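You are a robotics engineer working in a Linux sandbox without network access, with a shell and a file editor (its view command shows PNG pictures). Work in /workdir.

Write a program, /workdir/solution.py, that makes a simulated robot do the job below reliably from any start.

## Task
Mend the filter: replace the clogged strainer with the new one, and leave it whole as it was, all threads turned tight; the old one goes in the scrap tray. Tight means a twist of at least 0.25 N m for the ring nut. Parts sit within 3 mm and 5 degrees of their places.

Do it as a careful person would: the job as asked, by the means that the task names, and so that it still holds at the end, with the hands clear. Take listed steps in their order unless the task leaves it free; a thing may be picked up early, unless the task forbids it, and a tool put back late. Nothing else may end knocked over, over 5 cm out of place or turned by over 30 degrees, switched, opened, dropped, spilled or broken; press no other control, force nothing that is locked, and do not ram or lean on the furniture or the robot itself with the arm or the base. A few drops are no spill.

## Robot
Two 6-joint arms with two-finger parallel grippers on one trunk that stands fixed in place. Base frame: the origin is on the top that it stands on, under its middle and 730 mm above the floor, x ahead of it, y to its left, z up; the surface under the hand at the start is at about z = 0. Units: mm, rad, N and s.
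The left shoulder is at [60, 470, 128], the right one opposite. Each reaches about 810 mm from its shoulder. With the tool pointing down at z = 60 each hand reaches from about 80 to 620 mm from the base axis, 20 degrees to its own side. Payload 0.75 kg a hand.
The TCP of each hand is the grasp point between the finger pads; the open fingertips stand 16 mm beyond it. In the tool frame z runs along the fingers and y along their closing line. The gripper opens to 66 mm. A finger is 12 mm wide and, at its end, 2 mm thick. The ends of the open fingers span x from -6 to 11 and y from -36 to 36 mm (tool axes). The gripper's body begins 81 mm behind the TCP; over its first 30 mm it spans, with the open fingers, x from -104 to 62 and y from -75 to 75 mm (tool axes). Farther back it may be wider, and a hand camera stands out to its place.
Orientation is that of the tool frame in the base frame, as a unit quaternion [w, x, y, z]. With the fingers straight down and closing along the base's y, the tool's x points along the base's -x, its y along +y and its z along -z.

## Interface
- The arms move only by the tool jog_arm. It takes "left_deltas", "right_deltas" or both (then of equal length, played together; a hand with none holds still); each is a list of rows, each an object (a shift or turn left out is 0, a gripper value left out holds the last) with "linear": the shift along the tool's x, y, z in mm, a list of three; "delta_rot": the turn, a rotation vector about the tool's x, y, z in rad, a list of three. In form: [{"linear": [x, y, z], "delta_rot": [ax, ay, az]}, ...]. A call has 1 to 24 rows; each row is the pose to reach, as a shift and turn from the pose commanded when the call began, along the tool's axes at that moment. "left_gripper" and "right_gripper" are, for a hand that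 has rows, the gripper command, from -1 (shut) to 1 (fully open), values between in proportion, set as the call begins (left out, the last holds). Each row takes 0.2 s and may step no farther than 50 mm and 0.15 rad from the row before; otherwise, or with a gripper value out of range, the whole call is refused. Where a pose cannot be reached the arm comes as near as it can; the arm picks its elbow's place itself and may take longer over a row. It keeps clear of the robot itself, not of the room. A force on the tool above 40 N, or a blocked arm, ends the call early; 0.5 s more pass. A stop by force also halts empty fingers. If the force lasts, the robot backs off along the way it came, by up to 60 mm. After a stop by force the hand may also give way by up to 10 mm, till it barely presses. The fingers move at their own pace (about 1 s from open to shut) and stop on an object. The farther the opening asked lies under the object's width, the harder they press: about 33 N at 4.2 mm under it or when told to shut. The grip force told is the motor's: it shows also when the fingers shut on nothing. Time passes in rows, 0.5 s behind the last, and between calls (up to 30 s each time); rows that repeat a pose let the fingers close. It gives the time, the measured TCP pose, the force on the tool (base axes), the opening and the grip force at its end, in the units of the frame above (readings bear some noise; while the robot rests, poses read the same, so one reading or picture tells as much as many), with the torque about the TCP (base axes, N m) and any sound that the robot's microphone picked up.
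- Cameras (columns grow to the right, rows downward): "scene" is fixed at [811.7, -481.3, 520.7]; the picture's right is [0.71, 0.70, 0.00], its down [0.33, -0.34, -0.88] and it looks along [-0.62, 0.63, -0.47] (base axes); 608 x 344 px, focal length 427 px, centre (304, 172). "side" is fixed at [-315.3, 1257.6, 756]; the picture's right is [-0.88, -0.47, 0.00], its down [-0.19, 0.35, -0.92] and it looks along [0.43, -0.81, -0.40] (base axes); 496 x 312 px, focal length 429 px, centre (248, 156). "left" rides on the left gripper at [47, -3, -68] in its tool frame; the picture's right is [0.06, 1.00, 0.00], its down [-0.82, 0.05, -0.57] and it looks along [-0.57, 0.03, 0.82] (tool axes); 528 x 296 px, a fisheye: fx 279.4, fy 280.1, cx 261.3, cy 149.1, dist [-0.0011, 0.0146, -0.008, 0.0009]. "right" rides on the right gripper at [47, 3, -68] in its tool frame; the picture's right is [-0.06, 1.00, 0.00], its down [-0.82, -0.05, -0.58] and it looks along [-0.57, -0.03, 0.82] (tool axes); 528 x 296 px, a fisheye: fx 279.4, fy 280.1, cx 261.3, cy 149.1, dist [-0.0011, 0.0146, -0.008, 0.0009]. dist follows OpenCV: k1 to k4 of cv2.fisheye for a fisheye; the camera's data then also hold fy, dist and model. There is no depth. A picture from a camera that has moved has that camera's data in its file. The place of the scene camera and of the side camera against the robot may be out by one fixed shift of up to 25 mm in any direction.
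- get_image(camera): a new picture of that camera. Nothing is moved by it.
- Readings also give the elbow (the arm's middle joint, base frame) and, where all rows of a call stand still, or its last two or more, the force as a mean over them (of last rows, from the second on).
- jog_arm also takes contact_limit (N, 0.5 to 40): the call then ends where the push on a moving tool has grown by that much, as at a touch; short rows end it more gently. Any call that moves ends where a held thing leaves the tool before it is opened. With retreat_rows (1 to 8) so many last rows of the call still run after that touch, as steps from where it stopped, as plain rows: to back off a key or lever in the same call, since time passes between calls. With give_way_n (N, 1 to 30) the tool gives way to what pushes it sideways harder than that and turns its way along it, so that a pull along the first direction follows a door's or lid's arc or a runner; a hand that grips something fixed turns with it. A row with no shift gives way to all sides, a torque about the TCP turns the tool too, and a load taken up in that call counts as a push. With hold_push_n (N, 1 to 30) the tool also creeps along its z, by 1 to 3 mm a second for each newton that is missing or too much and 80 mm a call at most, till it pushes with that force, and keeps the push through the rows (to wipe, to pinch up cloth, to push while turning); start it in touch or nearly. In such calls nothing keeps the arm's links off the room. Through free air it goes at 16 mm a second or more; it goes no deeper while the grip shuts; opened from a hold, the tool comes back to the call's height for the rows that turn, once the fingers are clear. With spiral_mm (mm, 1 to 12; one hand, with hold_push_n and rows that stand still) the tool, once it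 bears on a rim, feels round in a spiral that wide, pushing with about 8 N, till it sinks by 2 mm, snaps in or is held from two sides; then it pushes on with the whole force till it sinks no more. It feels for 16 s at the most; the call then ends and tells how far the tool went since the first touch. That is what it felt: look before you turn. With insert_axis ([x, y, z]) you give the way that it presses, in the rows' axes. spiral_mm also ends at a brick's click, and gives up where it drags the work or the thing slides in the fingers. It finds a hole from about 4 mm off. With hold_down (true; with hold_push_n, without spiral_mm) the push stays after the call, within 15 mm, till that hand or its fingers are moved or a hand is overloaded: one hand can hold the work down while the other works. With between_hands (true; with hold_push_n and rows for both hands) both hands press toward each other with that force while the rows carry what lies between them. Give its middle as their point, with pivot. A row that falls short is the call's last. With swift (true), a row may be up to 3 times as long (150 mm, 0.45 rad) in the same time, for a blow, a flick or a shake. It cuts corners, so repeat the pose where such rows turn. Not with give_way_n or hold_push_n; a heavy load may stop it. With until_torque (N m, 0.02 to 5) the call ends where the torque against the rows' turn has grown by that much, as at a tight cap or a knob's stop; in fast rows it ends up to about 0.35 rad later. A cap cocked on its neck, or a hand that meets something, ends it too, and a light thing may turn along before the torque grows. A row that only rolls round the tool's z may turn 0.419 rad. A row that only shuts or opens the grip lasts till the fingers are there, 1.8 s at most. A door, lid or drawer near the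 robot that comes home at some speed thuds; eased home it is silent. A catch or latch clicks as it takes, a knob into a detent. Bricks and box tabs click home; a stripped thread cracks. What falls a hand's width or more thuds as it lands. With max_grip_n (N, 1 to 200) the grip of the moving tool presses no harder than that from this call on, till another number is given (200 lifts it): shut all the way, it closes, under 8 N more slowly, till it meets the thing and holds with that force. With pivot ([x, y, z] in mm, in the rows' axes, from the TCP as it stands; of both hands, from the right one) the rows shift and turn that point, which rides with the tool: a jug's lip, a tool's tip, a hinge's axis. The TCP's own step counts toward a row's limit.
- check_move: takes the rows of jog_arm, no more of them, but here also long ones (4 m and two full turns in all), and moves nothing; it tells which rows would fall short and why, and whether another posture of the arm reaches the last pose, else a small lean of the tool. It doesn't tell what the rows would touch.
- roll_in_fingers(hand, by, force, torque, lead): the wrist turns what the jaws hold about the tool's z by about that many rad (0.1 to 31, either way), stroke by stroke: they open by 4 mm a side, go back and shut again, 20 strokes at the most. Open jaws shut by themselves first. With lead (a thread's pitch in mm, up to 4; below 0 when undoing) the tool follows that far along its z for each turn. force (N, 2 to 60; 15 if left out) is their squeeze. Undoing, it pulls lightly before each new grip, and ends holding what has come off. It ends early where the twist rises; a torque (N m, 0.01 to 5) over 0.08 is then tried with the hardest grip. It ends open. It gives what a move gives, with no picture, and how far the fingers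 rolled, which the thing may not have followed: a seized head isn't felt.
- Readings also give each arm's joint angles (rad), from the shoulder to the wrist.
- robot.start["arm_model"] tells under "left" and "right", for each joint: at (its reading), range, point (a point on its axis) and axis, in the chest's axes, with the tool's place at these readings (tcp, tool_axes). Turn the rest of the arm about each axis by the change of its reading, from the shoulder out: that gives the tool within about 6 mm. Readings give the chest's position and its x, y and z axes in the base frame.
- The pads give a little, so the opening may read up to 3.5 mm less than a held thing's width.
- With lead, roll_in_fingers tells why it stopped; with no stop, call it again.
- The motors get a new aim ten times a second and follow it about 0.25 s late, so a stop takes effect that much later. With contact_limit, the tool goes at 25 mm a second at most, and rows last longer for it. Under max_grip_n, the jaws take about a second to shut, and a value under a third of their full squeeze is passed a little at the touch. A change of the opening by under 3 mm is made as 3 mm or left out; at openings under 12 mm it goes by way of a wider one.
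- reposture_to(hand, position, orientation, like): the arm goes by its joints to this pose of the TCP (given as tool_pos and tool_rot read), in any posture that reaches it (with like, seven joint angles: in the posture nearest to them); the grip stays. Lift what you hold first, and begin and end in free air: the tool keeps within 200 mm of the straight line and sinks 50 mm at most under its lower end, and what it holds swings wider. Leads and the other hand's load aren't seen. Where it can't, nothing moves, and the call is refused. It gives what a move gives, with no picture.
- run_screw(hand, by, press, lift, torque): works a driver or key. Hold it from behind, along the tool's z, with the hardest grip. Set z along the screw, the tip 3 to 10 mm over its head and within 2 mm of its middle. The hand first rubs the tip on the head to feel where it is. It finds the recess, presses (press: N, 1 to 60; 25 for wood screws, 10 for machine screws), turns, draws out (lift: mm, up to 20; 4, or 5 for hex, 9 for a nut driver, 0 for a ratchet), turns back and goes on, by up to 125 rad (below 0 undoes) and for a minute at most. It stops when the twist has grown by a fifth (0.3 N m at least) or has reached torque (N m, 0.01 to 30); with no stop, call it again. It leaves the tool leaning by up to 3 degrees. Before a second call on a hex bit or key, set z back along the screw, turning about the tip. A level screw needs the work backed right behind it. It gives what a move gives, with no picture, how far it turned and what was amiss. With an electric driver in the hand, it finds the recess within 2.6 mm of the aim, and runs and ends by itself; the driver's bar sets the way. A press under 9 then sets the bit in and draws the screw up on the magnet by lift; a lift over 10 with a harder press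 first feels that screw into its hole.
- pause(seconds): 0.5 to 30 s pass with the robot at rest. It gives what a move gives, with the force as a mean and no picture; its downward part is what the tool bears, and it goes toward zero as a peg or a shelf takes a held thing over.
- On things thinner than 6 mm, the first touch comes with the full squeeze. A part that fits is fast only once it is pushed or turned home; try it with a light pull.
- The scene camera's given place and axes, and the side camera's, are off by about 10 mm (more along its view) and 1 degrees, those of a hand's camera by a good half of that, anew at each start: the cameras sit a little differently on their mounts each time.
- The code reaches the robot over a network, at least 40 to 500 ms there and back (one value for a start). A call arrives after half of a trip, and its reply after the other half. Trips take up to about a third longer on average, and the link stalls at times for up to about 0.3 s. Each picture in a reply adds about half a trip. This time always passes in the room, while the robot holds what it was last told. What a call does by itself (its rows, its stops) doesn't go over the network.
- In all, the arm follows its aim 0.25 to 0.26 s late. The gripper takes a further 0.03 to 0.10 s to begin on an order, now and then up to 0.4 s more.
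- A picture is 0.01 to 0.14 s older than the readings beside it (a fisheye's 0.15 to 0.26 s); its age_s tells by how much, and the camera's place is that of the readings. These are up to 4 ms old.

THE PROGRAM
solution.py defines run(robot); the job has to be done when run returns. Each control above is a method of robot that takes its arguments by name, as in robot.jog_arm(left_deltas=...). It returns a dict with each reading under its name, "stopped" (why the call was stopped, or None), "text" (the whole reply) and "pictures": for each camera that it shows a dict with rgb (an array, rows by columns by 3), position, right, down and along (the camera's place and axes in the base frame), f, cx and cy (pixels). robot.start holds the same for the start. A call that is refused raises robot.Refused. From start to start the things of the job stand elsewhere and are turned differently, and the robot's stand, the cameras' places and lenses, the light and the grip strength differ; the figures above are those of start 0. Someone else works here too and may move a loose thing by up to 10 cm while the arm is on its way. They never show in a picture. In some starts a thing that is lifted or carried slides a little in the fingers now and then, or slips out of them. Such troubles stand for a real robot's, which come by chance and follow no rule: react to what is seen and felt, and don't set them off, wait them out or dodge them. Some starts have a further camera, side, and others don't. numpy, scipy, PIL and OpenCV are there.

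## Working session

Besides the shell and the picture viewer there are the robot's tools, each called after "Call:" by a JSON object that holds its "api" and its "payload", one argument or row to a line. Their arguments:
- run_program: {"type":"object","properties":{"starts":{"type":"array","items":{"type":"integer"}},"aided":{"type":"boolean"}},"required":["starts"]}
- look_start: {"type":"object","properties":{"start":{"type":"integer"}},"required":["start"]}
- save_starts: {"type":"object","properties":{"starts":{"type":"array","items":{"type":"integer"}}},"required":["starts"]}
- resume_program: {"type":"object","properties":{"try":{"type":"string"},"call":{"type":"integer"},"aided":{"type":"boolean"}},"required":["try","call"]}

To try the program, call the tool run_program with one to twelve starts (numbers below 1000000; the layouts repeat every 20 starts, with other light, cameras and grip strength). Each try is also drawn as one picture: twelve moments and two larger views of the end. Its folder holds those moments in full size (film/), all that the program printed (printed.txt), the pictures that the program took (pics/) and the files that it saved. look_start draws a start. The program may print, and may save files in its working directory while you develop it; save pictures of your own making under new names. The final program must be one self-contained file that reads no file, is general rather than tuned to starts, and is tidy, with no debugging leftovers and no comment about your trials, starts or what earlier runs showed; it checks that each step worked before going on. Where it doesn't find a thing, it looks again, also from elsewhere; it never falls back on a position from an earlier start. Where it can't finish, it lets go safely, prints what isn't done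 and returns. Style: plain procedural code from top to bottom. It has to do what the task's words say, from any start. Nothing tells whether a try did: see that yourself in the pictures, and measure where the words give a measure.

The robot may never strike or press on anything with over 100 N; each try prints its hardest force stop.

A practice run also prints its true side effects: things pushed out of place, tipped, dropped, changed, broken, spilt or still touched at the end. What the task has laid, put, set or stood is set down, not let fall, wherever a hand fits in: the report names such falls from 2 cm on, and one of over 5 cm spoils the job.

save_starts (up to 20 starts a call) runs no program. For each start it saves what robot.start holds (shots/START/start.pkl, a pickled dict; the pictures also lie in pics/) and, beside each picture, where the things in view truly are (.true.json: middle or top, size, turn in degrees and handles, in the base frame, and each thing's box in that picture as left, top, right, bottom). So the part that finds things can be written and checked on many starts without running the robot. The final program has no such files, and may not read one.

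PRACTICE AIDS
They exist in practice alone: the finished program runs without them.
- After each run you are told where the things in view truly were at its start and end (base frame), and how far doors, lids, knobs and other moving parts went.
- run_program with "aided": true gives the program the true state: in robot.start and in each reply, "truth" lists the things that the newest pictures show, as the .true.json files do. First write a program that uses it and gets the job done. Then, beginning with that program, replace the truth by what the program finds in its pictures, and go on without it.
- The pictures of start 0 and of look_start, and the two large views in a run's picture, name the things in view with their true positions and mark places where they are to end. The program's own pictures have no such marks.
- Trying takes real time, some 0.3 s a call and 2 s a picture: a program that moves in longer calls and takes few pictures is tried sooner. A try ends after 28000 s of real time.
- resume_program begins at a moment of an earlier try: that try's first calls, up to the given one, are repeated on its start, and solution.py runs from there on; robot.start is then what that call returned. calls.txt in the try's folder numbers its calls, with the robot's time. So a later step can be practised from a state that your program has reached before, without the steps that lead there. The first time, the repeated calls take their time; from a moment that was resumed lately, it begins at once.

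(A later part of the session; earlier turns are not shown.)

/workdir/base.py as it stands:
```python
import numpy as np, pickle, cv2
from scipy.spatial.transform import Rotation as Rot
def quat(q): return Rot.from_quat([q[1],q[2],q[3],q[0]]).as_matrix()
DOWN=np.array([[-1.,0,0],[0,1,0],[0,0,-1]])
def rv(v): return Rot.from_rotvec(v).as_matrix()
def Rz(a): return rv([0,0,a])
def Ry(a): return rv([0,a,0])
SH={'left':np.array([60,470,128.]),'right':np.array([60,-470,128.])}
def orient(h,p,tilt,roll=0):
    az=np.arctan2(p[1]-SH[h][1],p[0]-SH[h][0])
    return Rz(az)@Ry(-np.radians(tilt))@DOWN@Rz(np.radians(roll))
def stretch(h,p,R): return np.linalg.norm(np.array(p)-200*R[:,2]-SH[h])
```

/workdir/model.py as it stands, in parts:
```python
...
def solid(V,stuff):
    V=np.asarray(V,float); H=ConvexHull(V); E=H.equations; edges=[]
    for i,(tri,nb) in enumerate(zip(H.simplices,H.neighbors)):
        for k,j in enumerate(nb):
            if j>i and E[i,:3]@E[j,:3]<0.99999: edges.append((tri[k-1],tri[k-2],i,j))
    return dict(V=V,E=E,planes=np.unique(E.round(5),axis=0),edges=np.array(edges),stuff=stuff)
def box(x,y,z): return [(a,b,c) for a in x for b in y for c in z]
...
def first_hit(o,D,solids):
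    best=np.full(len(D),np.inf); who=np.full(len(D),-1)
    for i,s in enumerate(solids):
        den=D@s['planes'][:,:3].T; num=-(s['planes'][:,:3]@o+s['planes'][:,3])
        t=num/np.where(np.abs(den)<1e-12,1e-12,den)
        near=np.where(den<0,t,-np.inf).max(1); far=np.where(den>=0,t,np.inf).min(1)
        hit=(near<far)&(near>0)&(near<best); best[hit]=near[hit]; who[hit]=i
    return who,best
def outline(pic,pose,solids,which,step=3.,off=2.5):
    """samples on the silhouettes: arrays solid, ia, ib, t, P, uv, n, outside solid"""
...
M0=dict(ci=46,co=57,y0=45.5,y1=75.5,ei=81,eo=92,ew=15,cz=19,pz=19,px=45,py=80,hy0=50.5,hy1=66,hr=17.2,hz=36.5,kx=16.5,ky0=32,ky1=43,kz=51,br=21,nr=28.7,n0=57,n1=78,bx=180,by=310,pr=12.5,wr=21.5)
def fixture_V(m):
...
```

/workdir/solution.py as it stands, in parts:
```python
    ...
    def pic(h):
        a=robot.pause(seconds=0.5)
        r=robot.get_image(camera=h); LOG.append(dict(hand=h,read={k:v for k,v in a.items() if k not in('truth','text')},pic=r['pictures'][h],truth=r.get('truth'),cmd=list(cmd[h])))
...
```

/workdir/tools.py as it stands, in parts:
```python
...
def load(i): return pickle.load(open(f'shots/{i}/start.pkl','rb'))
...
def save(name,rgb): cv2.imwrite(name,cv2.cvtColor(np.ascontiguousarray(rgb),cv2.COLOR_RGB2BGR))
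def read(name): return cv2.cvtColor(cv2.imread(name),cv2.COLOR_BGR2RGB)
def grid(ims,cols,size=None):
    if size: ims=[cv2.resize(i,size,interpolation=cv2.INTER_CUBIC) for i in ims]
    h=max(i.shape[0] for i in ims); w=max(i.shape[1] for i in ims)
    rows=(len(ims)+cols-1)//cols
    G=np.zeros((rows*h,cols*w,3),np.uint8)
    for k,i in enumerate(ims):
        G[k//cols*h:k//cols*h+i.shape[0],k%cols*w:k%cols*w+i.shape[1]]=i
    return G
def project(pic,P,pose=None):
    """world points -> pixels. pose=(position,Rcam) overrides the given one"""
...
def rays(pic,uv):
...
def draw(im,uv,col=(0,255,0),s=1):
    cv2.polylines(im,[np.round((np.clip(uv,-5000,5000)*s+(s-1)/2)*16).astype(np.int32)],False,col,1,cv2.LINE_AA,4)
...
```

View /workdir/v/a.png

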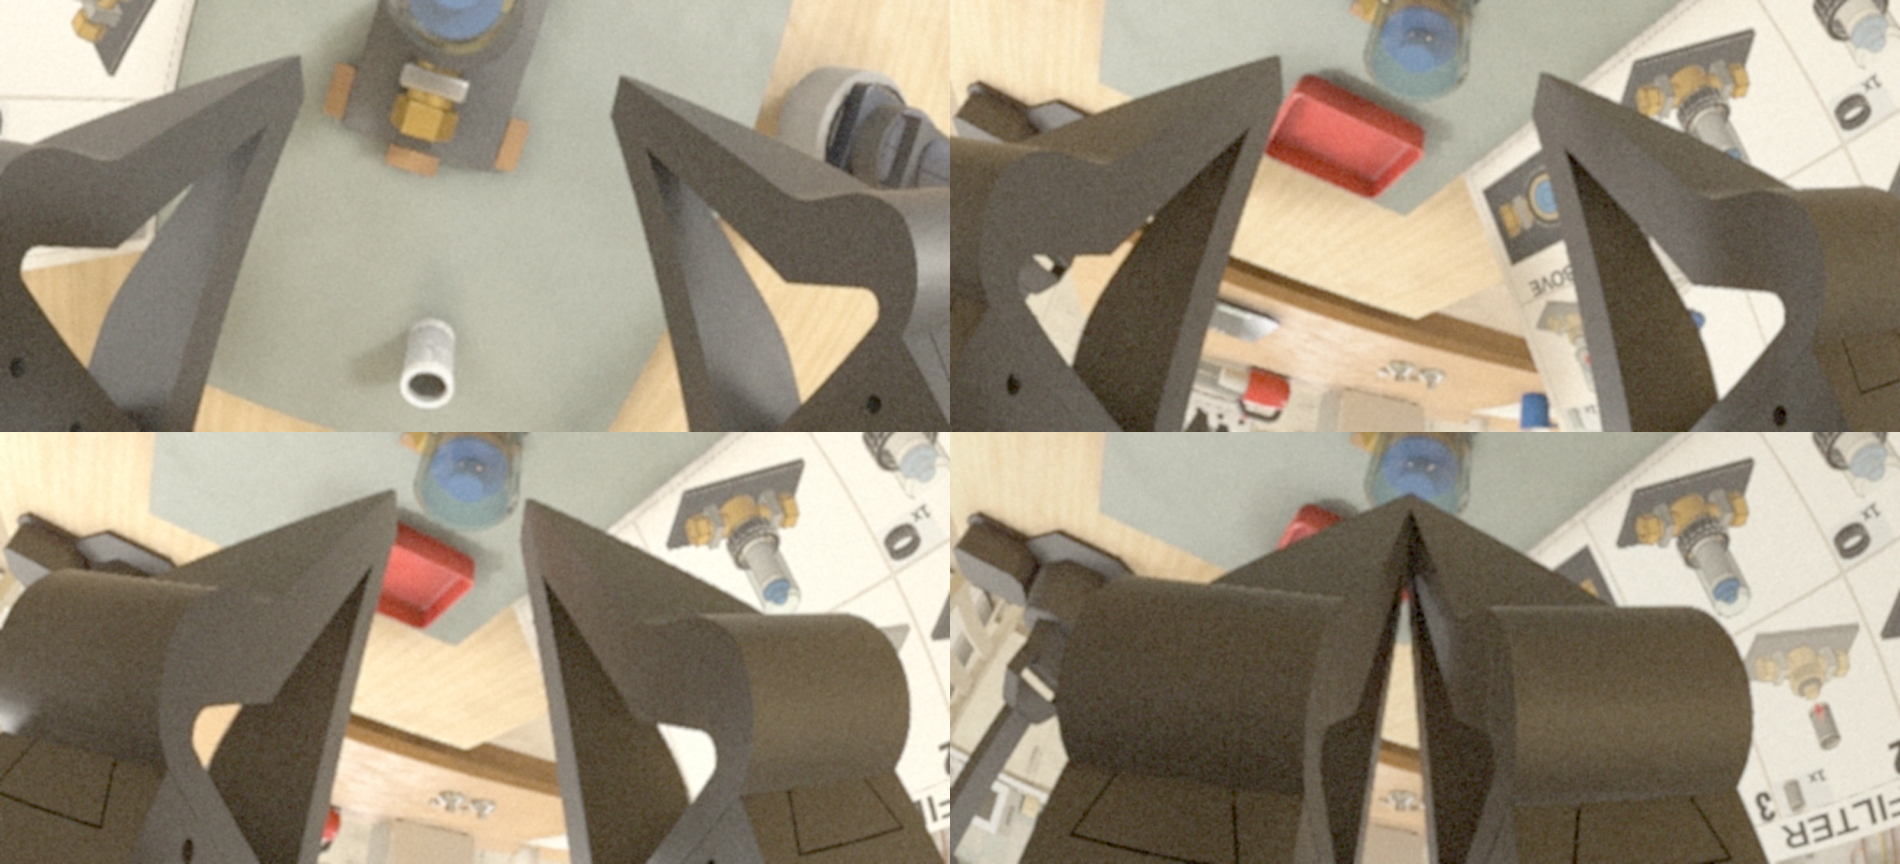

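```bash
cd /workdir; cat > t2.py <<'EOF'
from tools import *
from base import *
L=pickle.load(open('runs/003_start4/log.pkl','rb'))['log']
def mount(l):
    h=l['hand']; R=quat(l['read'][h+'_tool_rot']); p=l['pic']
    return R.T@(p['position']-l['read'][h+'_tool_pos']),R.T@np.stack([p['right'],p['down'],p['along']],1)
for k in (20,22,24,45,46): print(L[k]['hand'],np.round(mount(L[k])[0],2),np.round(mount(L[k])[1].T,4).tolist())
for i in range(5):
    s=load(i)
    for h in('left','right'):
        p=s['pictures'][h]; m=mount(dict(hand=h,read=s,pic=p)); print(i,h,np.round(m[0],1),np.round(Rot.from_matrix(m[1]).as_rotvec(),3),p['f'],p['fy'],p['cx'],p['cy'],p['dist'],p['rgb'].shape)
o,Rc=mount(L[20]); p=L[20]['pic']
off={17:(0,0,66),20:(950,0,53),22:(0,432,26),24:(950,432,0)}
def tri(obs):
    A=np.zeros((3,3)); b=np.zeros(3)
    for k,side,X,Y in obs:
        ox,oy,w=off[k]; d=Rc@rays(p,[(X-ox+.5)/1.8-.5,(Y-oy+.5)/1.8-.5+56]); oo=o.copy(); oo[1]-=side*w/2
        if side<0: oo[1]*=-1; d[1]*=-1
        Q=np.eye(3)-np.outer(d,d); A+=Q; b+=Q@oo
    return np.round(np.linalg.solve(A,b),1)
print('A',tri([(17,-1,299,57),(20,-1,1279,57),(22,-1,394,490),(24,-1,1411,495)]),tri([(17,1,621,76),(20,1,1540,73),(22,1,526,499),(24,1,1411,495)]))
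print('B',tri([(17,-1,303,95),(20,-1,1282,95),(22,-1,396,527)]),tri([(17,1,611,117),(20,1,1533,114),(22,1,522,535)]))
print('apex',tri([(17,-1,267,127),(20,-1,1247,130),(22,-1,373,567)]),tri([(17,1,647,150),(20,1,1566,150),(22,1,543,572)]))
print('kink',tri([(17,-1,118,247),(20,-1,1112,253),(22,-1,271,702)]),tri([(17,1,786,281),(20,1,1688,285),(22,1,633,722)]))
print('hole',tri([(17,-1,17,367),(20,-1,1013,384),(22,-1,188,850)]),tri([(17,1,874,405),(20,1,1780,414)]))
print('bumpin',tri([(17,-1,40,149),(20,-1,1040,153),(22,-1,225,592)]),tri([(17,1,850,195),(20,1,1765,193),(22,1,690,617)]))
print('bumpout',tri([(22,-1,60,572),(24,-1,1130,578)]),tri([(22,1,835,615),(24,1,1690,608)]))
print('meet',tri([(22,-1,160,582),(24,-1,1212,584)]),tri([(22,1,760,612),(24,1,1615,604)]))
EOF
python3 t2.py
```

```text
left [ 47.26  -2.64 -68.33] [[0.0583, 0.9983, 0.0008], [-0.817, 0.0481, -0.5745], [-0.5736, 0.0328, 0.8185]]
left [ 47.35  -2.77 -67.94] [[0.058, 0.9983, 0.0003], [-0.8155, 0.0476, -0.5768], [-0.5758, 0.0331, 0.8169]]
left [ 47.3   -2.85 -68.08] [[0.0588, 0.9983, 0.0012], [-0.8166, 0.0488, -0.5751], [-0.5742, 0.0328, 0.8181]]
right [ 47.58   2.31 -69.42] [[-0.0625, 0.998, 0.0027], [-0.8161, -0.0496, -0.5758], [-0.5746, -0.0382, 0.8176]]
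right [ 47.7    2.62 -69.15] [[-0.0618, 0.9981, 0.0022], [-0.8159, -0.0493, -0.5761], [-0.5749, -0.0374, 0.8174]]
0 left [ 46.7  -2.9 -68.2] [-0.491 -0.462  1.46 ] 279.4 280.1 261.3 149.1 [-0.0011  0.0146 -0.008   0.0009] (296, 528, 3)
0 right [ 47.5   2.3 -69.2] [-0.47  -0.5    1.576] 279.4 280.1 261.3 149.1 [-0.0011  0.0146 -0.008   0.0009] (296, 528, 3)
1 left [ 46.8  -3.1 -68.5] [-0.489 -0.462  1.458] 279.4 280.1 261.3 149.1 [-0.0011  0.0146 -0.008   0.0009] (296, 528, 3)
1 right [ 46.3   3.4 -69.3] [-0.467 -0.5    1.573] 279.4 280.1 261.3 149.1 [-0.0011  0.0146 -0.008   0.0009] (296, 528, 3)
2 left [ 47.1  -2.9 -68.3] [-0.49  -0.459  1.458] 279.4 280.1 261.3 149.1 [-0.0011  0.0146 -0.008   0.0009] (296, 528, 3)
2 right [ 47.4   3.5 -69.6] [-0.468 -0.496  1.573] 279.4 280.1 261.3 149.1 [-0.0011  0.0146 -0.008   0.0009] (296, 528, 3)
3 left [ 46.9  -2.5 -68. ] [-0.489 -0.462  1.459] 279.4 280.1 261.3 149.1 [-0.0011  0.0146 -0.008   0.0009] (296, 528, 3)
3 right [ 47.2   2.2 -69.2] [-0.468 -0.5    1.573] 279.4 280.1 261.3 149.1 [-0.0011  0.0146 -0.008   0.0009] (296, 528, 3)
4 left [ 46.9  -2.8 -68.2] [-0.489 -0.461  1.46 ] 279.4 280.1 261.3 149.1 [-0.0011  0.0146 -0.008   0.0009] (296, 528, 3)
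4 right [ 46.6   1.9 -69.2] [-0.466 -0.499  1.577] 279.4 280.1 261.3 149.1 [-0.0011  0.0146 -0.008   0.0009] (296, 528, 3)
A [ 8.2  2.5 23.7] [ 7.5 -2.4 24.2]
B [-0.4  2.5 24. ] [-2.  -2.3 24.7]
apex [1.6 4.3 6.1] [ 1.1 -0.3  6.1]
kink [ 10.1   8.1 -34.7] [ 10.    3.1 -35.3]
hole [ 12.2   9.5 -53.7] [ 13.1   3.8 -54.1]
bumpin [ 27.3   6.5 -40.3] [ 24.2   4.3 -36.7]
bumpout [ 28.4  23.2 -40.3] [ 23.4  24.2 -33.6]
meet [ 18.7  23.  -26.8] [ 18.1  20.1 -26.1]
```

```bash
cd /workdir; cat > fitfinger.py <<'EOF'
from tools import *
from base import *
from scipy.optimize import least_squares
from scipy.ndimage import map_coordinates
import scipy.sparse as sp
def mount(l):
    h=l['hand']; R=quat(l['read'][h+'_tool_rot']); p=l['pic']
    return R.T@(p['position']-l['read'][h+'_tool_pos']),R.T@np.stack([p['right'],p['down'],p['along']],1)
sets=[]
for r in ('003_start0','003_start4'):
    L=pickle.load(open(f'runs/{r}/log.pkl','rb'))['log']
    for h in('left','right'):
        Lh=[l for l in L if l['hand']==h]
        sets.append((h,[Lh[k] for k in(0,3,8,10,16,17,20,21,22,23)],r))
allm={'left':[],'right':[]}
for i in range(20):
    s=load(i)
    for h in('left','right'):
        l=dict(hand=h,read=s,pic=s['pictures'][h]); allm[h].append(mount(l))
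        if i not in(0,4): sets.append((h,[l],i))
NOM={h:(np.mean([m[0] for m in allm[h]],0),Rot.from_matrix([m[1] for m in allm[h]]).mean().as_matrix()) for h in allm}
for h in NOM: print(h,NOM[h][0].round(2),Rot.from_matrix(NOM[h][1]).as_rotvec().round(4))
def segs(g):
    A=[g[0],g[1],g[2]]; B=[g[3],g[4],g[2]]; A2=[g[5],g[6],g[2]]; C=[g[7],g[8],-18]; B2=[g[9],g[10],g[2]]; D=[g[11],g[12],-45]
    return np.array([[A,B],[A2,C],[B2,D]],float)
T=np.r_[np.linspace(.2,.8,5),np.linspace(.08,1,25),np.linspace(.05,1,25)]; SI=np.r_[[0]*5,[1]*25,[2]*25]
def pts(g,w):
    S=segs(g); P=S[SI,0]+(S[SI,1]-S[SI,0])*T[:,None]; D=S[SI,1]-S[SI,0]; P=P+[0,w/2,0]
    return np.r_[P,P*[1,-1,1]],np.r_[D,D*[1,-1,1]]
SG=np.r_[np.where(SI==1,-1,1),np.where(SI==1,1,-1)]
def pose(h,d): return NOM[h][0]+d[:3],rv(d[3:])@NOM[h][1]
def look(l,h,g,d):
    P,D=pts(g,l['read'][h+'_width']); uv=project(l['pic'],P,pose(h,d)); t=project(l['pic'],P+D*1e-3,pose(h,d))-uv; t/=np.linalg.norm(t,axis=1)[:,None]
    return uv,np.c_[-t[:,1],t[:,0]]*SG[:,None]
def prep(l):
    if 'g' not in l: l['g']=cv2.GaussianBlur(l['pic']['rgb'].astype(np.float32).mean(2),(0,0),0.7)
    return l['g']
def samp(im,uv): return map_coordinates(im,[uv[...,1],uv[...,0]],order=1,mode='nearest')
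g=np.array([5,0,16,-5,0,5,1,16,18,-5,0,-20,3.])
def match(l,h,g,d,R):
    uv,n=look(l,h,g,d); s=np.arange(-R,R+.01,.25); im=prep(l)
    Q=uv[:,None]+n[:,None]*s[:,None]; G=samp(im,Q+n[:,None]*.75)-samp(im,Q-n[:,None]*.75)
    k=G.argmax(1); ok=(k>0)&(k<len(s)-1)&(G.max(1)>12)&(uv>3).all(1)&(uv<[524,292]).all(1)
    return Q[np.arange(len(k)),k],n,ok
# initial: tip-only coarse search
ds=[]
l=sets[2][1][0]
for h,ls,_ in sets:
    l=ls[0]; im=np.log(cv2.GaussianBlur(prep(l),(0,0),1.5)+20); best=None
    G=np.stack(np.meshgrid(np.arange(-9,9.1,.75),np.arange(-9,9.1,.75),np.arange(-14,14.1,1.5)),-1).reshape(-1,3)@NOM[h][1].T
    P,_=pts(g,66); uv,n=look(l,h,g,np.zeros(6)); m=np.tile((SI==0)|(T<.4),2); P,n=P[m],n[m]
    U=project(l['pic'],P[None]-G[:,None],NOM[h]); sc=np.minimum(samp(im,U+2*n)-samp(im,U-2*n),.5).sum(1)
    ds.append(np.r_[G[sc.argmax()],0,0,0])
ds=np.array(ds)
for R in (10,8,6,4,3,2,2):
    obs=[[ (l,)+match(l,h,g,d,R) for l in ls] for (h,ls,_),d in zip(sets,ds)]
    def res(x):
        out=[]
        for j,(h,ls,_) in enumerate(sets):
            d=x[13+6*j:][:6]
            for l,Q,n,ok in obs[j]: out.append(((project(l['pic'],pts(x[:13],l['read'][h+'_width'])[0],pose(h,d))-Q)*n).sum(1)[ok])
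            out.append(d/[6,6,6,.02,.02,.02]*.5)
        out.append([(x[2]-16)*10]); return np.concatenate(out)
    cnt=[sum(o[3].sum() for o in ob)+6 for ob in obs]; J=sp.lil_matrix((sum(cnt)+1,13+6*len(sets))); J[:,:13]=1; a=0
    for j,c in enumerate(cnt): J[a:a+c,13+6*j:19+6*j]=1; a+=c
    r=least_squares(res,np.r_[g,ds.ravel()],jac_sparsity=J,loss='soft_l1',f_scale=.4,x_scale='jac',max_nfev=40)
    g=r.x[:13]; ds=r.x[13:].reshape(-1,6); print(R,g.round(2),np.median(np.abs(r.fun)).round(3),len(r.fun))
print(segs(g).round(2).tolist())
for (h,_,i),d in zip(sets,ds): print(i,h,(d[:3]@NOM[h][1]).round(1),np.degrees(d[3:]).round(1))
print(ds.mean(0),ds.std(0))
ims=[]
for j,k in((2,7),(3,9),(6,0),(9,0)):
    h,ls,_=sets[j]; l=ls[k]; im=cv2.resize(l['pic']['rgb'],None,fx=1.8,fy=1.8); uv,n=look(l,h,g,ds[j])
    for u,v in zip(uv,n): draw(im,np.array([u,u+v*3]),s=1.8)
    ims.append(im)
save('v/a.png',grid(ims,2))
EOF
time python3 fitfinger.py
```

```text
left [ 46.96  -2.81 -68.14] [-0.4898 -0.4611  1.4592]
right [ 46.81   2.87 -69.12] [-0.4683 -0.4981  1.5749]
10 [ 4.850e+00 -4.000e-02  1.602e+01 -4.070e+00 -6.000e-02  6.460e+00
  1.580e+00  1.256e+01  1.818e+01 -3.580e+00 -1.000e-02 -2.558e+01
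  6.050e+00] 0.133 7207
8 [  3.41  -0.05  16.    -8.23  -0.08   6.3    1.77  13.06  16.53  -3.56
  -0.07 -26.06   6.24] 0.114 7670
6 [ -0.13  -0.58  15.94  -8.03   0.72   6.37   1.8   13.06  16.71  -3.66
  -0.03 -26.12   6.25] 0.08 7599
4 [-33.38   4.78  16.   -18.76   3.03   7.39   2.73  14.09  17.83  -4.01
   0.2  -26.44   6.52] 0.075 7537
3 [-28.1    4.52  16.   -25.45   2.65   8.45   3.35  15.    18.54  -3.82
   0.38 -26.34   6.65] 0.06 6744
2 [-31.12   7.11  16.   -28.15   4.41   8.9    2.75  15.51  17.8   -2.49
   0.22 -25.09   6.51] 0.06 6649
2 [-31.42   8.56  16.   -25.08   2.78   9.4    3.79  15.96  18.89  -3.37
   0.48 -25.95   6.75] 0.061 6728
[[[-31.42, 8.56, 16.0], [-25.08, 2.78, 16.0]], [[9.4, 3.79, 16.0], [15.96, 18.89, -18.0]], [[-3.37, 0.48, 16.0], [-25.95, 6.75, -45.0]]]
003_start0 left [ 5.5 -5.7  9.5] [ 0.  -0.1  0.2]
003_start0 right [-3.3 -1.7  3.9] [ 0.2 -0.3 -0.2]
003_start4 left [ 1.1  1.8 -3.3] [-0.5  0.2 -0.8]
003_start4 right [ 0.4 -2.3  4. ] [ 0.1 -0.5  0.1]
1 left [ 0.6 -6.1  3.2] [-0.6  0.3 -0.8]
1 right [-6.1 -8.5 15.6] [-1.2  0.6 -2.2]
2 left [ 1.4 -0.4  3.2] [-0.7 -0.1 -0.3]
2 right [ 5.1 -5.4  4.2] [-0.3  0.2 -0.1]
3 left [-0.4 -1.   5.2] [-0.3  0.6  0. ]
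3 right [-1.2 -4.   9.7] [ 0.1  0.4 -0.1]
5 left [0.  1.1 4.8] [-0.2  0.2  0.2]
5 right [-0.2  1.1 13.3] [-0.8  0.   0.2]
6 left [-0.7  1.2  7. ] [-0.5  0.6 -0.4]
6 right [ 4.5  2.8 -4.3] [-0.1 -0.   0.9]
7 left [-3.2 -1.2  8.7] [-0.4  0.2 -0.3]
7 right [ 0.8 -1.6 -9.3] [ 0.4 -0.1  0.5]
8 left [-3.4  3.  -2.9] [-0.1 -0.  -0.2]
8 right [ 1.4 -3.6  9.7] [-0.5  0.1  0.3]
9 left [-3.5 -4.9  1. ] [ 0.4  0.4 -0.5]
9 right [ 1.6 -0.8  2.3] [-0.1  0.2  0.3]
10 left [ 7.8  0.1 12.7] [-0.   0.1  0.1]
10 right [ 2.  -5.9  0.3] [0.2 0.2 0.8]
11 left [ 3.6 -4.7 13.3] [-0.3 -0.   0.1]
11 right [10.2 -7.8 -6. ] [0.5 0.1 0.4]
12 left [0.2 3.8 1.3] [-0.5  0.5 -0.4]
12 right [-3.  -2.1  4.8] [0.2 0.7 0.6]
13 left [ 0.3 -1.4  8.7] [-0.2 -0.3 -0.1]
13 right [ 2.2 -9.9  3.8] [ 0.1 -0.5 -0.5]
14 left [-3.9 -3.1  1.6] [-0.7 -0.  -0.1]
14 right [-0.5 -1.8 -1.7] [ 0.5  0.2 -0.1]
15 left [ 5.9  0.2 10.7] [-0.7  0.3 -0.4]
15 right [-1.  -0.9 -5.7] [0.  0.4 0. ]
16 left [-2.9 -3.   6.4] [-0.9 -0.1 -0.3]
16 right [ 2.8 -4.6 11.2] [0.3 0.7 0. ]
17 left [  0.4  -2.3 -10. ] [-0.1  0.1 -0.4]
17 right [ 4.3 -0.2  8.2] [-0.2 -0.3 -0. ]
18 left [-6.9  0.6 -8.3] [-0.4 -0.  -0.1]
18 right [-0.4 -0.2 -5. ] [0.1 0.  0.6]
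19 left [-0.8 -5.   2. ] [-0.6 -0.4 -0.2]
19 right [-2.1 -6.4  4.9] [-0.5 -0.4 -0.1]
[-1.59150460e-01  5.16092711e-01  4.14156367e+00 -3.57271905e-03
  1.86497823e-03 -1.42278117e-03] [3.98450775e+00 3.61692540e+00 5.98102755e+00 6.84162445e-03
 5.54126024e-03 8.86228376e-03]
real	0m31.889s
user	0m31.753s
sys	0m0.284s
```

View /workdir/v/a.png

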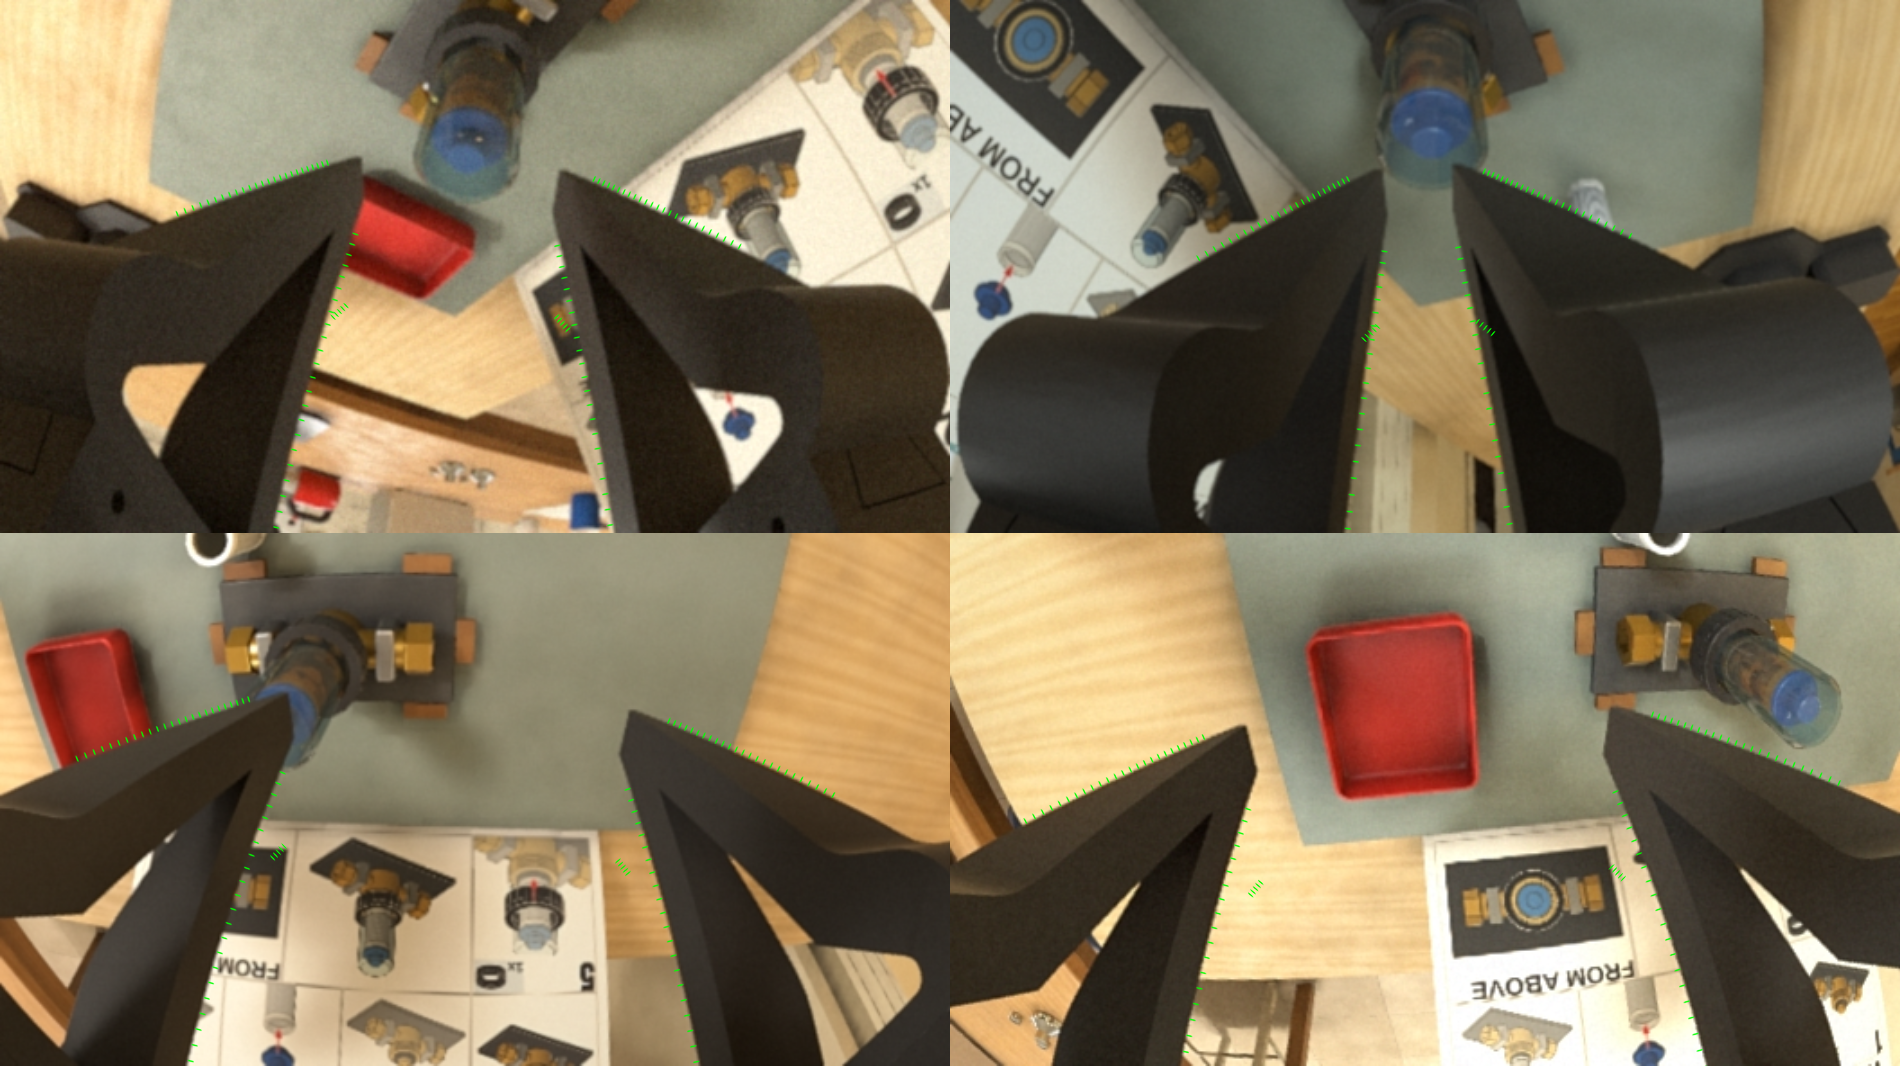

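```bash
cd /workdir; python3 - <<'EOF'
s=open('fitfinger.py').read()
s=s.replace("A=[g[0],g[1],g[2]]; B=[g[3],g[4],g[2]]; A2=[g[5],g[6],g[2]]; C=[g[7],g[8],-18]; B2=[g[9],g[10],g[2]]","A=[g[0],g[1],g[2]]; B=[g[3],g[1],g[2]]; A2=[g[0],g[6],g[2]]; C=[g[7],g[8],-18]; B2=B")
s=s.replace("g=np.array([5,0,16,-5,0,5,1,16,18,-5,0,-20,3.])","g=np.array([5.2,0,16,-4.5,0,5,0.5,12.5,16.5,-5,0,-26,6.2])")
s=s.replace("for R in (10,8,6,4,3,2,2):","for R in (6,5,4,3,3,2,2):")
s=s.replace("for (h,_,i),d in zip(sets,ds): print","for (h,_,i),d in zip(sets[:8],ds): print")
s=s.replace("print(ds.mean(0),ds.std(0))","print(ds.mean(0),ds.std(0)); print(np.array([d[:3]@NOM[h][1] for (h,_,i),d in zip(sets,ds)]).std(0))")
s=s.replace("((2,7),(3,9),(6,0),(9,0))","((2,7),(5,0))")
open('fitfinger.py','w').write(s)
EOF
python3 fitfinger.py
```

```text
left [ 46.96  -2.81 -68.14] [-0.4898 -0.4611  1.4592]
right [ 46.81   2.87 -69.12] [-0.4683 -0.4981  1.5749]
6 [  5.39  -0.05  16.02  -4.51   0.     5.     1.75  12.07  16.71  -5.
   0.   -26.99   6.24] 0.113 7624
5 [  7.22  -0.06  16.    -2.7    0.     5.     1.59  13.87  16.73  -5.
   0.   -25.18   6.24] 0.088 7585
4 [  7.87  -0.06  16.    -2.06   0.     5.     1.56  14.51  16.69  -5.
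   0.   -24.55   6.24] 0.027 7551
3 [  8.21  -0.06  16.    -1.72   0.     5.     1.54  14.82  16.74  -5.
   0.   -24.24   6.25] 0.025 7524
3 [  8.22  -0.06  16.    -1.72   0.     5.     1.53  14.84  16.71  -5.
   0.   -24.23   6.25] 0.024 7523
2 [  8.28  -0.06  16.    -1.64   0.     5.     1.55  14.9   16.74  -5.
   0.   -24.17   6.25] 0.024 7495
2 [  8.32  -0.05  16.    -1.61   0.     5.     1.53  14.94  16.71  -5.
   0.   -24.14   6.25] 0.024 7493
[[[8.32, -0.05, 16.0], [-1.61, -0.05, 16.0]], [[8.32, 1.53, 16.0], [14.94, 16.71, -18.0]], [[-1.61, -0.05, 16.0], [-24.14, 6.25, -45.0]]]
003_start0 left [ 5.5 -3.   5.5] [ 0.  -0.2  0.2]
003_start0 right [-3.2  1.  -0.2] [ 0.2 -0.4 -0.1]
003_start4 left [ 1.1  4.5 -7.4] [-0.5  0.  -0.8]
003_start4 right [0.4 0.5 0. ] [ 0.1 -0.7  0.1]
1 left [ 0.6 -3.4 -0.8] [-0.6  0.2 -0.8]
1 right [-5.7 -5.7 11.4] [-0.8  0.5 -2.1]
2 left [ 1.5  2.5 -0.9] [-0.6 -0.1 -0.2]
2 right [ 5.1 -2.6  0.2] [-0.3  0.1 -0.1]
[-9.62727682e-02  5.74044947e-01 -7.25415132e-01 -2.83654888e-03
 -4.48378960e-04 -1.15938338e-03] [3.99779689e+00 3.61423175e+00 5.97085601e+00 6.81094278e-03
 5.84767806e-03 8.70872208e-03]
[3.51107936 3.20666437 6.49224152]
```

View /workdir/v/a.png

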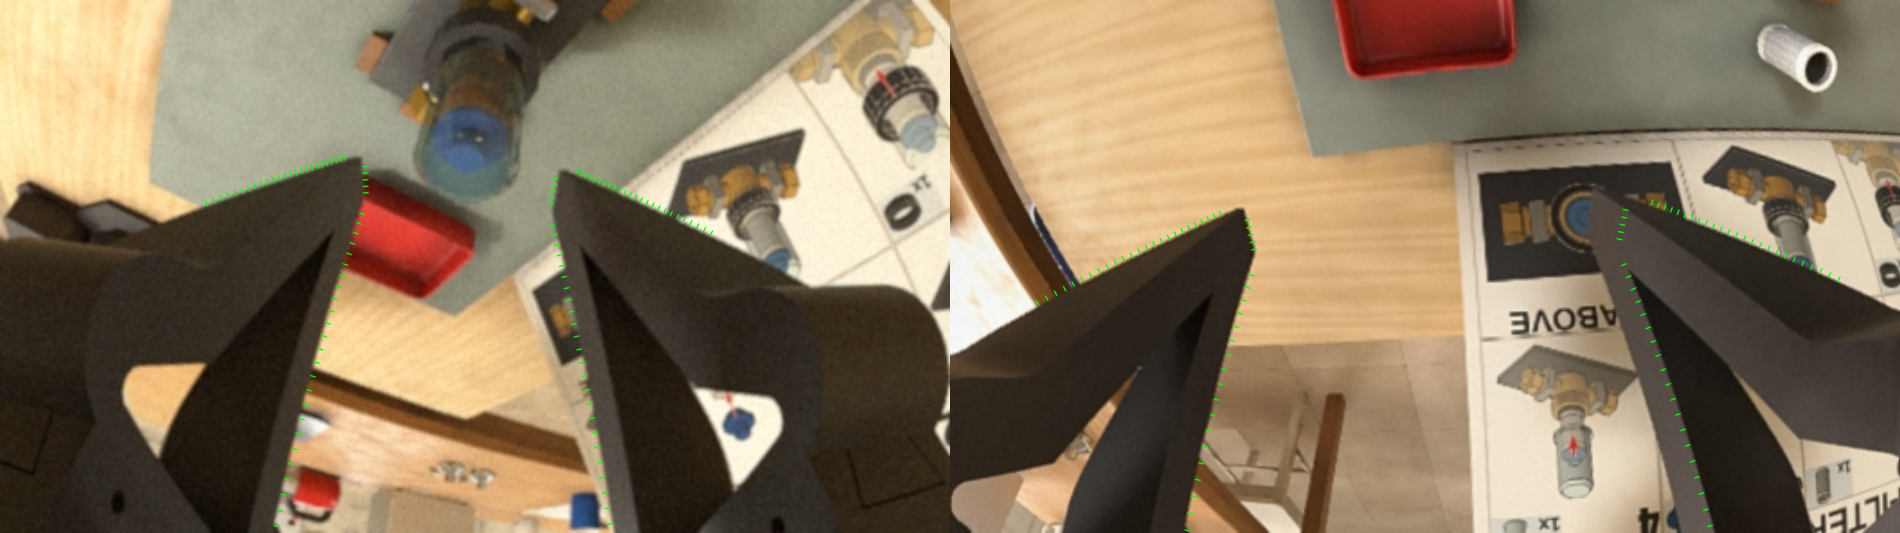

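```bash
cd /workdir
cat >> model.py <<'EOF'
from scipy.spatial.transform import Rotation as Rot
NOM={'left':(np.array([46.96,-2.81,-68.14]),rv([-0.4898,-0.4611,1.4592])),'right':(np.array([46.81,2.87,-69.12]),rv([-0.4683,-0.4981,1.5749]))}
LOOK=dict(table=(1.5,.23,.15),board=(1,0,0),plate=(.55,.04,-.03),chock=(.8,.3,.16),brass=(.7,.26,.36),pipe=(.7,.26,.36),steel=(.7,.05,-.04),nut=(.3,.04,0),tray=(.5,.7,.03))
SPREAD=np.array([.22,.05,.09])
FING=[np.array([(9.5,-1,17),(-2.5,-1,17),(9.5,3,17),(20,-1,-27),(20,24,-27),(-33,5,-65),(-33,30,-65),(18,2,-65),(18,30,-65)]),np.array(box((8,30),(2,27),(-56,-31)))]
def fingers(cam,mount,w):
    R=cam[1]@mount[1].T; p=cam[0]-R@mount[0]
    return [solid(((V+[0,w/2,0])*[1,s,1])@R.T+p,'finger') for V in FING for s in(1,-1)]
def given(p): return p['position'],Rot.from_matrix(np.stack([p['right'],p['down'],p['along']],1)).as_matrix()
def samp(im,uv): return map_coordinates(im,[uv[...,1],uv[...,0]],order=1,mode='nearest')
def channels(pic,pose,S):
    g=np.stack(np.meshgrid(np.arange(4,528,8),np.arange(4,296,8)),-1).reshape(-1,2)
    who,_=first_hit(pose[0],rays(pic,g)@pose[1].T,S); g=g[who==1]
    im=pic['rgb'].astype(np.float32); x=im/np.median(im[g[:,1],g[:,0]],0)
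    return np.stack([x.mean(2),x[...,0]-x[...,1],x[...,1]-x[...,2]],-1)
def contrast(S,O):
    c=np.array([LOOK.get(s['stuff'],(np.nan,)*3) for s in S]+[(np.nan,)*3])
    d=(c[O[:,0].astype(int)]-c[O[:,11].astype(int)])/SPREAD; m=np.linalg.norm(d,axis=1); ok=m>1.8
    return O[ok],(d/SPREAD/m[:,None]**2)[ok]
def across(C,w,Q,n,h):
    out=0
    for c in range(3): out=out+w[:,c,None]*(samp(C[...,c],Q-n[:,None]*h)-samp(C[...,c],Q+n[:,None]*h))
    return out
def match(C,O,w,R):
    uv,n=O[:,7:9],O[:,9:11]; s=np.arange(-R,R+.01,.5); t=np.c_[-n[:,1],n[:,0]]
    G=sum(across(C,w,(uv+t*a)[:,None]+n[:,None]*s[:,None],n,1.) for a in(-1,0,1))/3
    k=np.clip((G*(1-.3*(s/R)**2)).argmax(1),1,len(s)-2); i=np.arange(len(k)); a,b,c=G[i,k-1],G[i,k],G[i,k+1]
    ok=(b>=a-.01)&(b>=c-.01)&(b>.12); d=s[k]+.5*np.clip(.5*(a-c)/np.minimum(a-2*b+c,-1e-6),-1,1)
    return uv+n*d[:,None],ok,np.minimum(b,.5)/.5
def bump(pose,d): return pose[0]+d[:3],rv(d[3:])@pose[1]
def track(pic,pose0,S,hand,w,which,coarse=True,sig=(8,8,8,.05,.05,.05)):
    S0=S; pose=pose0; S=S0+fingers(pose,hand,w); C=channels(pic,pose,S)
    if coarse:
        O,wt=contrast(S,outline(pic,pose,S,which,step=5)); Cb=cv2.GaussianBlur(C,(0,0),2); best=(-1,)
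        sh=np.stack(np.meshgrid(np.arange(-36,37,3.),np.arange(-36,37,3.)),-1).reshape(-1,2)
        for roll in(-.05,0,.05):
            q=bump(pose,np.r_[0,0,0,pose[1][:,2]*roll]); uv=project(pic,O[:,4:7],q)
            sc=np.clip(across(Cb,wt,uv[:,None]+sh,O[:,9:11],3),-.3,.5).mean(0)
            if sc.max()>best[0]: best=(sc.max(),q,sh[sc.argmax()])
        pose=bump(best[1],np.r_[0,0,0,pose[1]@[best[2][1],-best[2][0],0]/pic['f']])
    C=cv2.GaussianBlur(C,(0,0),.7)
    for R in((12,9,6,4,3,2.5) if coarse else (4,3,2.5)):
        S=S0+fingers(pose,hand,w); O,wt=contrast(S,outline(pic,pose,S,which)); Q,ok,q=match(C,O,wt,R)
        frac=ok.mean(); O,Q,q=O[ok],Q[ok],q[ok]; n=O[:,9:11]
        for it in range(4):
            f=lambda d:((project(pic,O[:,4:7],bump(pose,d))-Q)*n).sum(1)
            r=f(np.zeros(6)); J=np.stack([(f(e)-r)/1e-4 for e in np.eye(6)*1e-4],1)
            W=q/(1+(r/(R/5))**2); P=np.diag(1/np.array(sig)**2)*4
            x=np.r_[pose[0]-pose0[0],Rot.from_matrix(pose[1]@pose0[1].T).as_rotvec()]
            A=J.T@(J*W[:,None]); pose=bump(pose,-np.linalg.solve(A+P,J.T@(W*r)+P@x))
    return pose,dict(O=O,Q=Q,q=q,r=r,A=A,frac=frac,good=(np.abs(r)<1).mean()*frac)
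EOF
cat > fitmodel.py <<'EOF'
from tools import *
from base import *
from model import *
from scipy.optimize import least_squares
import scipy.sparse as sp
MO={('003_start0','left'):([5.5,-3,5.5],[0,-.2,.2]),('003_start0','right'):([-3.2,1,-.2],[.2,-.4,-.1]),('003_start4','left'):([1.1,4.5,-7.4],[-.5,0,-.8]),('003_start4','right'):([.4,.5,0],[.1,-.7,.1])}
V=[]
for r,F in(('003_start0',[375,20,0]),('003_start4',[275,20,0])):
    L=pickle.load(open(f'runs/{r}/log.pkl','rb'))['log']
    for k,l in enumerate(L):
        if k%26>=20: continue
        h=l['hand']; t,a=MO[r,h]; l['mount']=(NOM[h][0]+NOM[h][1]@t,rv(np.radians(a))@NOM[h][1]); l['F']=np.array(F,float); l['run']=r
        g=given(l['pic']); Rt=g[1]@NOM[h][1].T; pt=g[0]-Rt@NOM[h][0]; l['tool']=(pt,Rt)
        l['pose']=l['pose0']=(pt+Rt@l['mount'][0]-F,Rt@l['mount'][1]); V.append(l)
m=dict(M0); free=[k for k in m if k not in('bx','by','cz','n0','n1','wr')]
for it in range(3):
    S=[solid(v,s) for v,s in fixture_V(m)]; which=[i for i,s in enumerate(S) if s['stuff'] in LOOK and s['stuff'] not in('table','tray')]
    for l in V: l['pose'],l['fit']=track(l['pic'],l['pose'],S,l['mount'],66,which,coarse=it==0)
    print([round(l['fit']['good'],2) for l in V] if it!=1 else '')
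    U=[l for l in V if l['fit']['good']>.6]
    def res(x):
        mm=dict(m,**dict(zip(free,x))); VV=[v for v,s in fixture_V(mm)]; o=np.r_[0,np.cumsum([len(v) for v in VV])]; VV=np.concatenate(VV); out=[]
        for j,l in enumerate(U):
            O=l['fit']['O']; b=o[O[:,0].astype(int)]; P=VV[b+O[:,1].astype(int)]*(1-O[:,3:4])+VV[b+O[:,2].astype(int)]*O[:,3:4]
            out.append(((project(l['pic'],P,bump(l['pose'],x[len(free)+6*j:][:6]))-l['fit']['Q'])*O[:,9:11]).sum(1)*np.sqrt(l['fit']['q']))
        return np.concatenate(out)
    cnt=[len(l['fit']['O']) for l in U]; x=np.r_[[m[k] for k in free],np.zeros(6*len(U))]
    for _ in range(5):
        r=res(x); nf=len(free); Jm=np.stack([(res(x+np.eye(len(x))[i]*1e-3)-r)/1e-3 for i in range(nf)],1)
        Jp=np.stack([(res(x+np.r_[np.zeros(nf),np.tile(np.eye(6)[i],len(U))]*1e-5)-r)/1e-5 for i in range(6)],1)
        J=sp.hstack([sp.csr_matrix(Jm),sp.block_diag(np.split(Jp,np.cumsum(cnt)[:-1]))]).tocsr(); W=1/(1+(r/.5)**2)
        x-=np.linalg.solve((J.T@sp.diags(W)@J).toarray()+1e-3*np.eye(len(x)),J.T@(W*r))
    m.update(zip(free,x)); print(len(U),np.median(np.abs(r)),{k:round(float(v),2) for k,v in m.items()})
    for j,l in enumerate(U): l['pose']=bump(l['pose'],x[len(free)+6*j:][:6])
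pickle.dump((V,m),open('fit.pkl','wb'))
ims=[]
for k in(4,9,25,45,50,73):
    l=V[k]; im=cv2.resize(l['pic']['rgb'],None,fx=1.2,fy=1.2,interpolation=cv2.INTER_CUBIC); f=l['fit']
    for u,n,r in zip(f['O'][:,7:9],f['O'][:,9:11],f['r']): draw(im,np.array([u,u+n*2]),(0,255,0) if abs(r)<.7 else (255,0,255),1.2)
    ims.append(im)
save('v/a.png',grid(ims,3))
EOF
time python3 fitmodel.py
```

```text
[np.float64(0.91), np.float64(0.9), np.float64(0.96), np.float64(0.84), np.float64(0.78), np.float64(0.64), np.float64(0.89), np.float64(0.9), np.float64(0.9), np.float64(0.9), np.float64(0.9), np.float64(0.89), np.float64(0.92), np.float64(0.99), np.float64(0.85), np.float64(0.87), np.float64(0.89), np.float64(0.92), np.float64(0.86), np.float64(0.96), np.float64(0.93), np.float64(0.93), np.float64(0.98), np.float64(0.86), np.float64(0.84), np.float64(0.68), np.float64(0.9), np.float64(0.83), np.float64(0.85), np.float64(0.89), np.float64(0.93), np.float64(0.88), np.float64(0.85), np.float64(1.0), np.float64(0.94), np.float64(0.91), np.float64(0.91), np.float64(0.9), np.float64(0.93), np.float64(0.97), np.float64(0.89), np.float64(0.85), np.float64(0.95), np.float64(0.81), np.float64(0.8), np.float64(0.8), np.float64(0.9), np.float64(0.89), np.float64(0.93), np.float64(0.89), np.float64(0.91), np.float64(0.84), np.float64(0.87), np.float64(1.0), np.float64(0.81), np.float64(0.85), np.float64(0.9), np.float64(0.89), np.float64(0.82), np.float64(0.92), np.float64(0.95), np.float64(0.95), np.float64(0.99), np.float64(0.92), np.float64(0.83), np.float64(0.73), np.float64(0.83), np.float64(0.95), np.float64(0.87), np.float64(0.89), np.float64(0.92), np.float64(0.85), np.float64(0.87), np.float64(1.0), np.float64(0.94), np.float64(0.93), np.float64(0.87), np.float64(0.88), np.float64(0.92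), np.float64(0.97)]
80 0.15244472443852386 {'ci': 45.93, 'co': 57.43, 'y0': 46.09, 'y1': 75.41, 'ei': 81.22, 'eo': 92.46, 'ew': 14.73, 'cz': 19.0, 'pz': 19.22, 'px': 45.12, 'py': 80.09, 'hy0': 50.88, 'hy1': 65.9, 'hr': 17.06, 'hz': 35.98, 'kx': 16.4, 'ky0': 32.58, 'ky1': 43.63, 'kz': 50.01, 'br': 21.67, 'nr': 28.98, 'n0': 57.0, 'n1': 78.0, 'bx': 180.0, 'by': 310.0, 'pr': 12.0, 'wr': 21.5}

80 0.15276222999015412 {'ci': 45.92, 'co': 57.43, 'y0': 46.2, 'y1': 75.4, 'ei': 81.26, 'eo': 92.46, 'ew': 14.7, 'cz': 19.0, 'pz': 19.2, 'px': 45.13, 'py': 80.1, 'hy0': 50.87, 'hy1': 65.88, 'hr': 17.06, 'hz': 35.91, 'kx': 16.33, 'ky0': 32.58, 'ky1': 43.68, 'kz': 49.84, 'br': 22.03, 'nr': 29.0, 'n0': 57.0, 'n1': 78.0, 'bx': 180.0, 'by': 310.0, 'pr': 11.96, 'wr': 21.5}
[np.float64(0.93), np.float64(0.95), np.float64(0.97), np.float64(0.88), np.float64(0.82), np.float64(0.69), np.float64(0.92), np.float64(0.95), np.float64(0.92), np.float64(0.91), np.float64(0.93), np.float64(0.93), np.float64(0.93), np.float64(0.98), np.float64(0.84), np.float64(0.9), np.float64(0.93), np.float64(0.94), np.float64(0.86), np.float64(0.97), np.float64(0.94), np.float64(0.96), np.float64(0.99), np.float64(0.89), np.float64(0.91), np.float64(0.82), np.float64(0.95), np.float64(0.87), np.float64(0.89), np.float64(0.91), np.float64(0.94), np.float64(0.89), np.float64(0.86), np.float64(1.0), np.float64(0.98), np.float64(0.94), np.float64(0.91), np.float64(0.92), np.float64(0.95), np.float64(0.98), np.float64(0.9), np.float64(0.91), np.float64(0.98), np.float64(0.82), np.float64(0.86), np.float64(0.87), np.float64(0.94), np.float64(0.9), np.float64(0.95), np.float64(0.92), np.float64(0.91), np.float64(0.88), np.float64(0.92), np.float64(0.99), np.float64(0.85), np.float64(0.86), np.float64(0.92), np.float64(0.92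), np.float64(0.85), np.float64(0.93), np.float64(0.96), np.float64(0.99), np.float64(1.0), np.float64(0.97), np.float64(0.92), np.float64(0.86), np.float64(0.92), np.float64(0.98), np.float64(0.92), np.float64(0.93), np.float64(0.95), np.float64(0.91), np.float64(0.92), np.float64(1.0), np.float64(0.96), np.float64(0.97), np.float64(0.89), np.float64(0.91), np.float64(0.97), np.float64(0.98)]
80 0.1546860375902407 {'ci': 45.91, 'co': 57.43, 'y0': 46.21, 'y1': 75.39, 'ei': 81.25, 'eo': 92.46, 'ew': 14.7, 'cz': 19.0, 'pz': 19.2, 'px': 45.13, 'py': 80.1, 'hy0': 50.86, 'hy1': 65.88, 'hr': 17.06, 'hz': 35.92, 'kx': 16.36, 'ky0': 32.59, 'ky1': 43.68, 'kz': 49.87, 'br': 22.15, 'nr': 29.01, 'n0': 57.0, 'n1': 78.0, 'bx': 180.0, 'by': 310.0, 'pr': 11.94, 'wr': 21.5}/workdir/model.py:94: RuntimeWarning: invalid value encountered in divide
  return O[ok],(d/SPREAD/m[:,None]**2)[ok]

real	0m31.747s
user	0m31.477s
sys	0m0.380s
```

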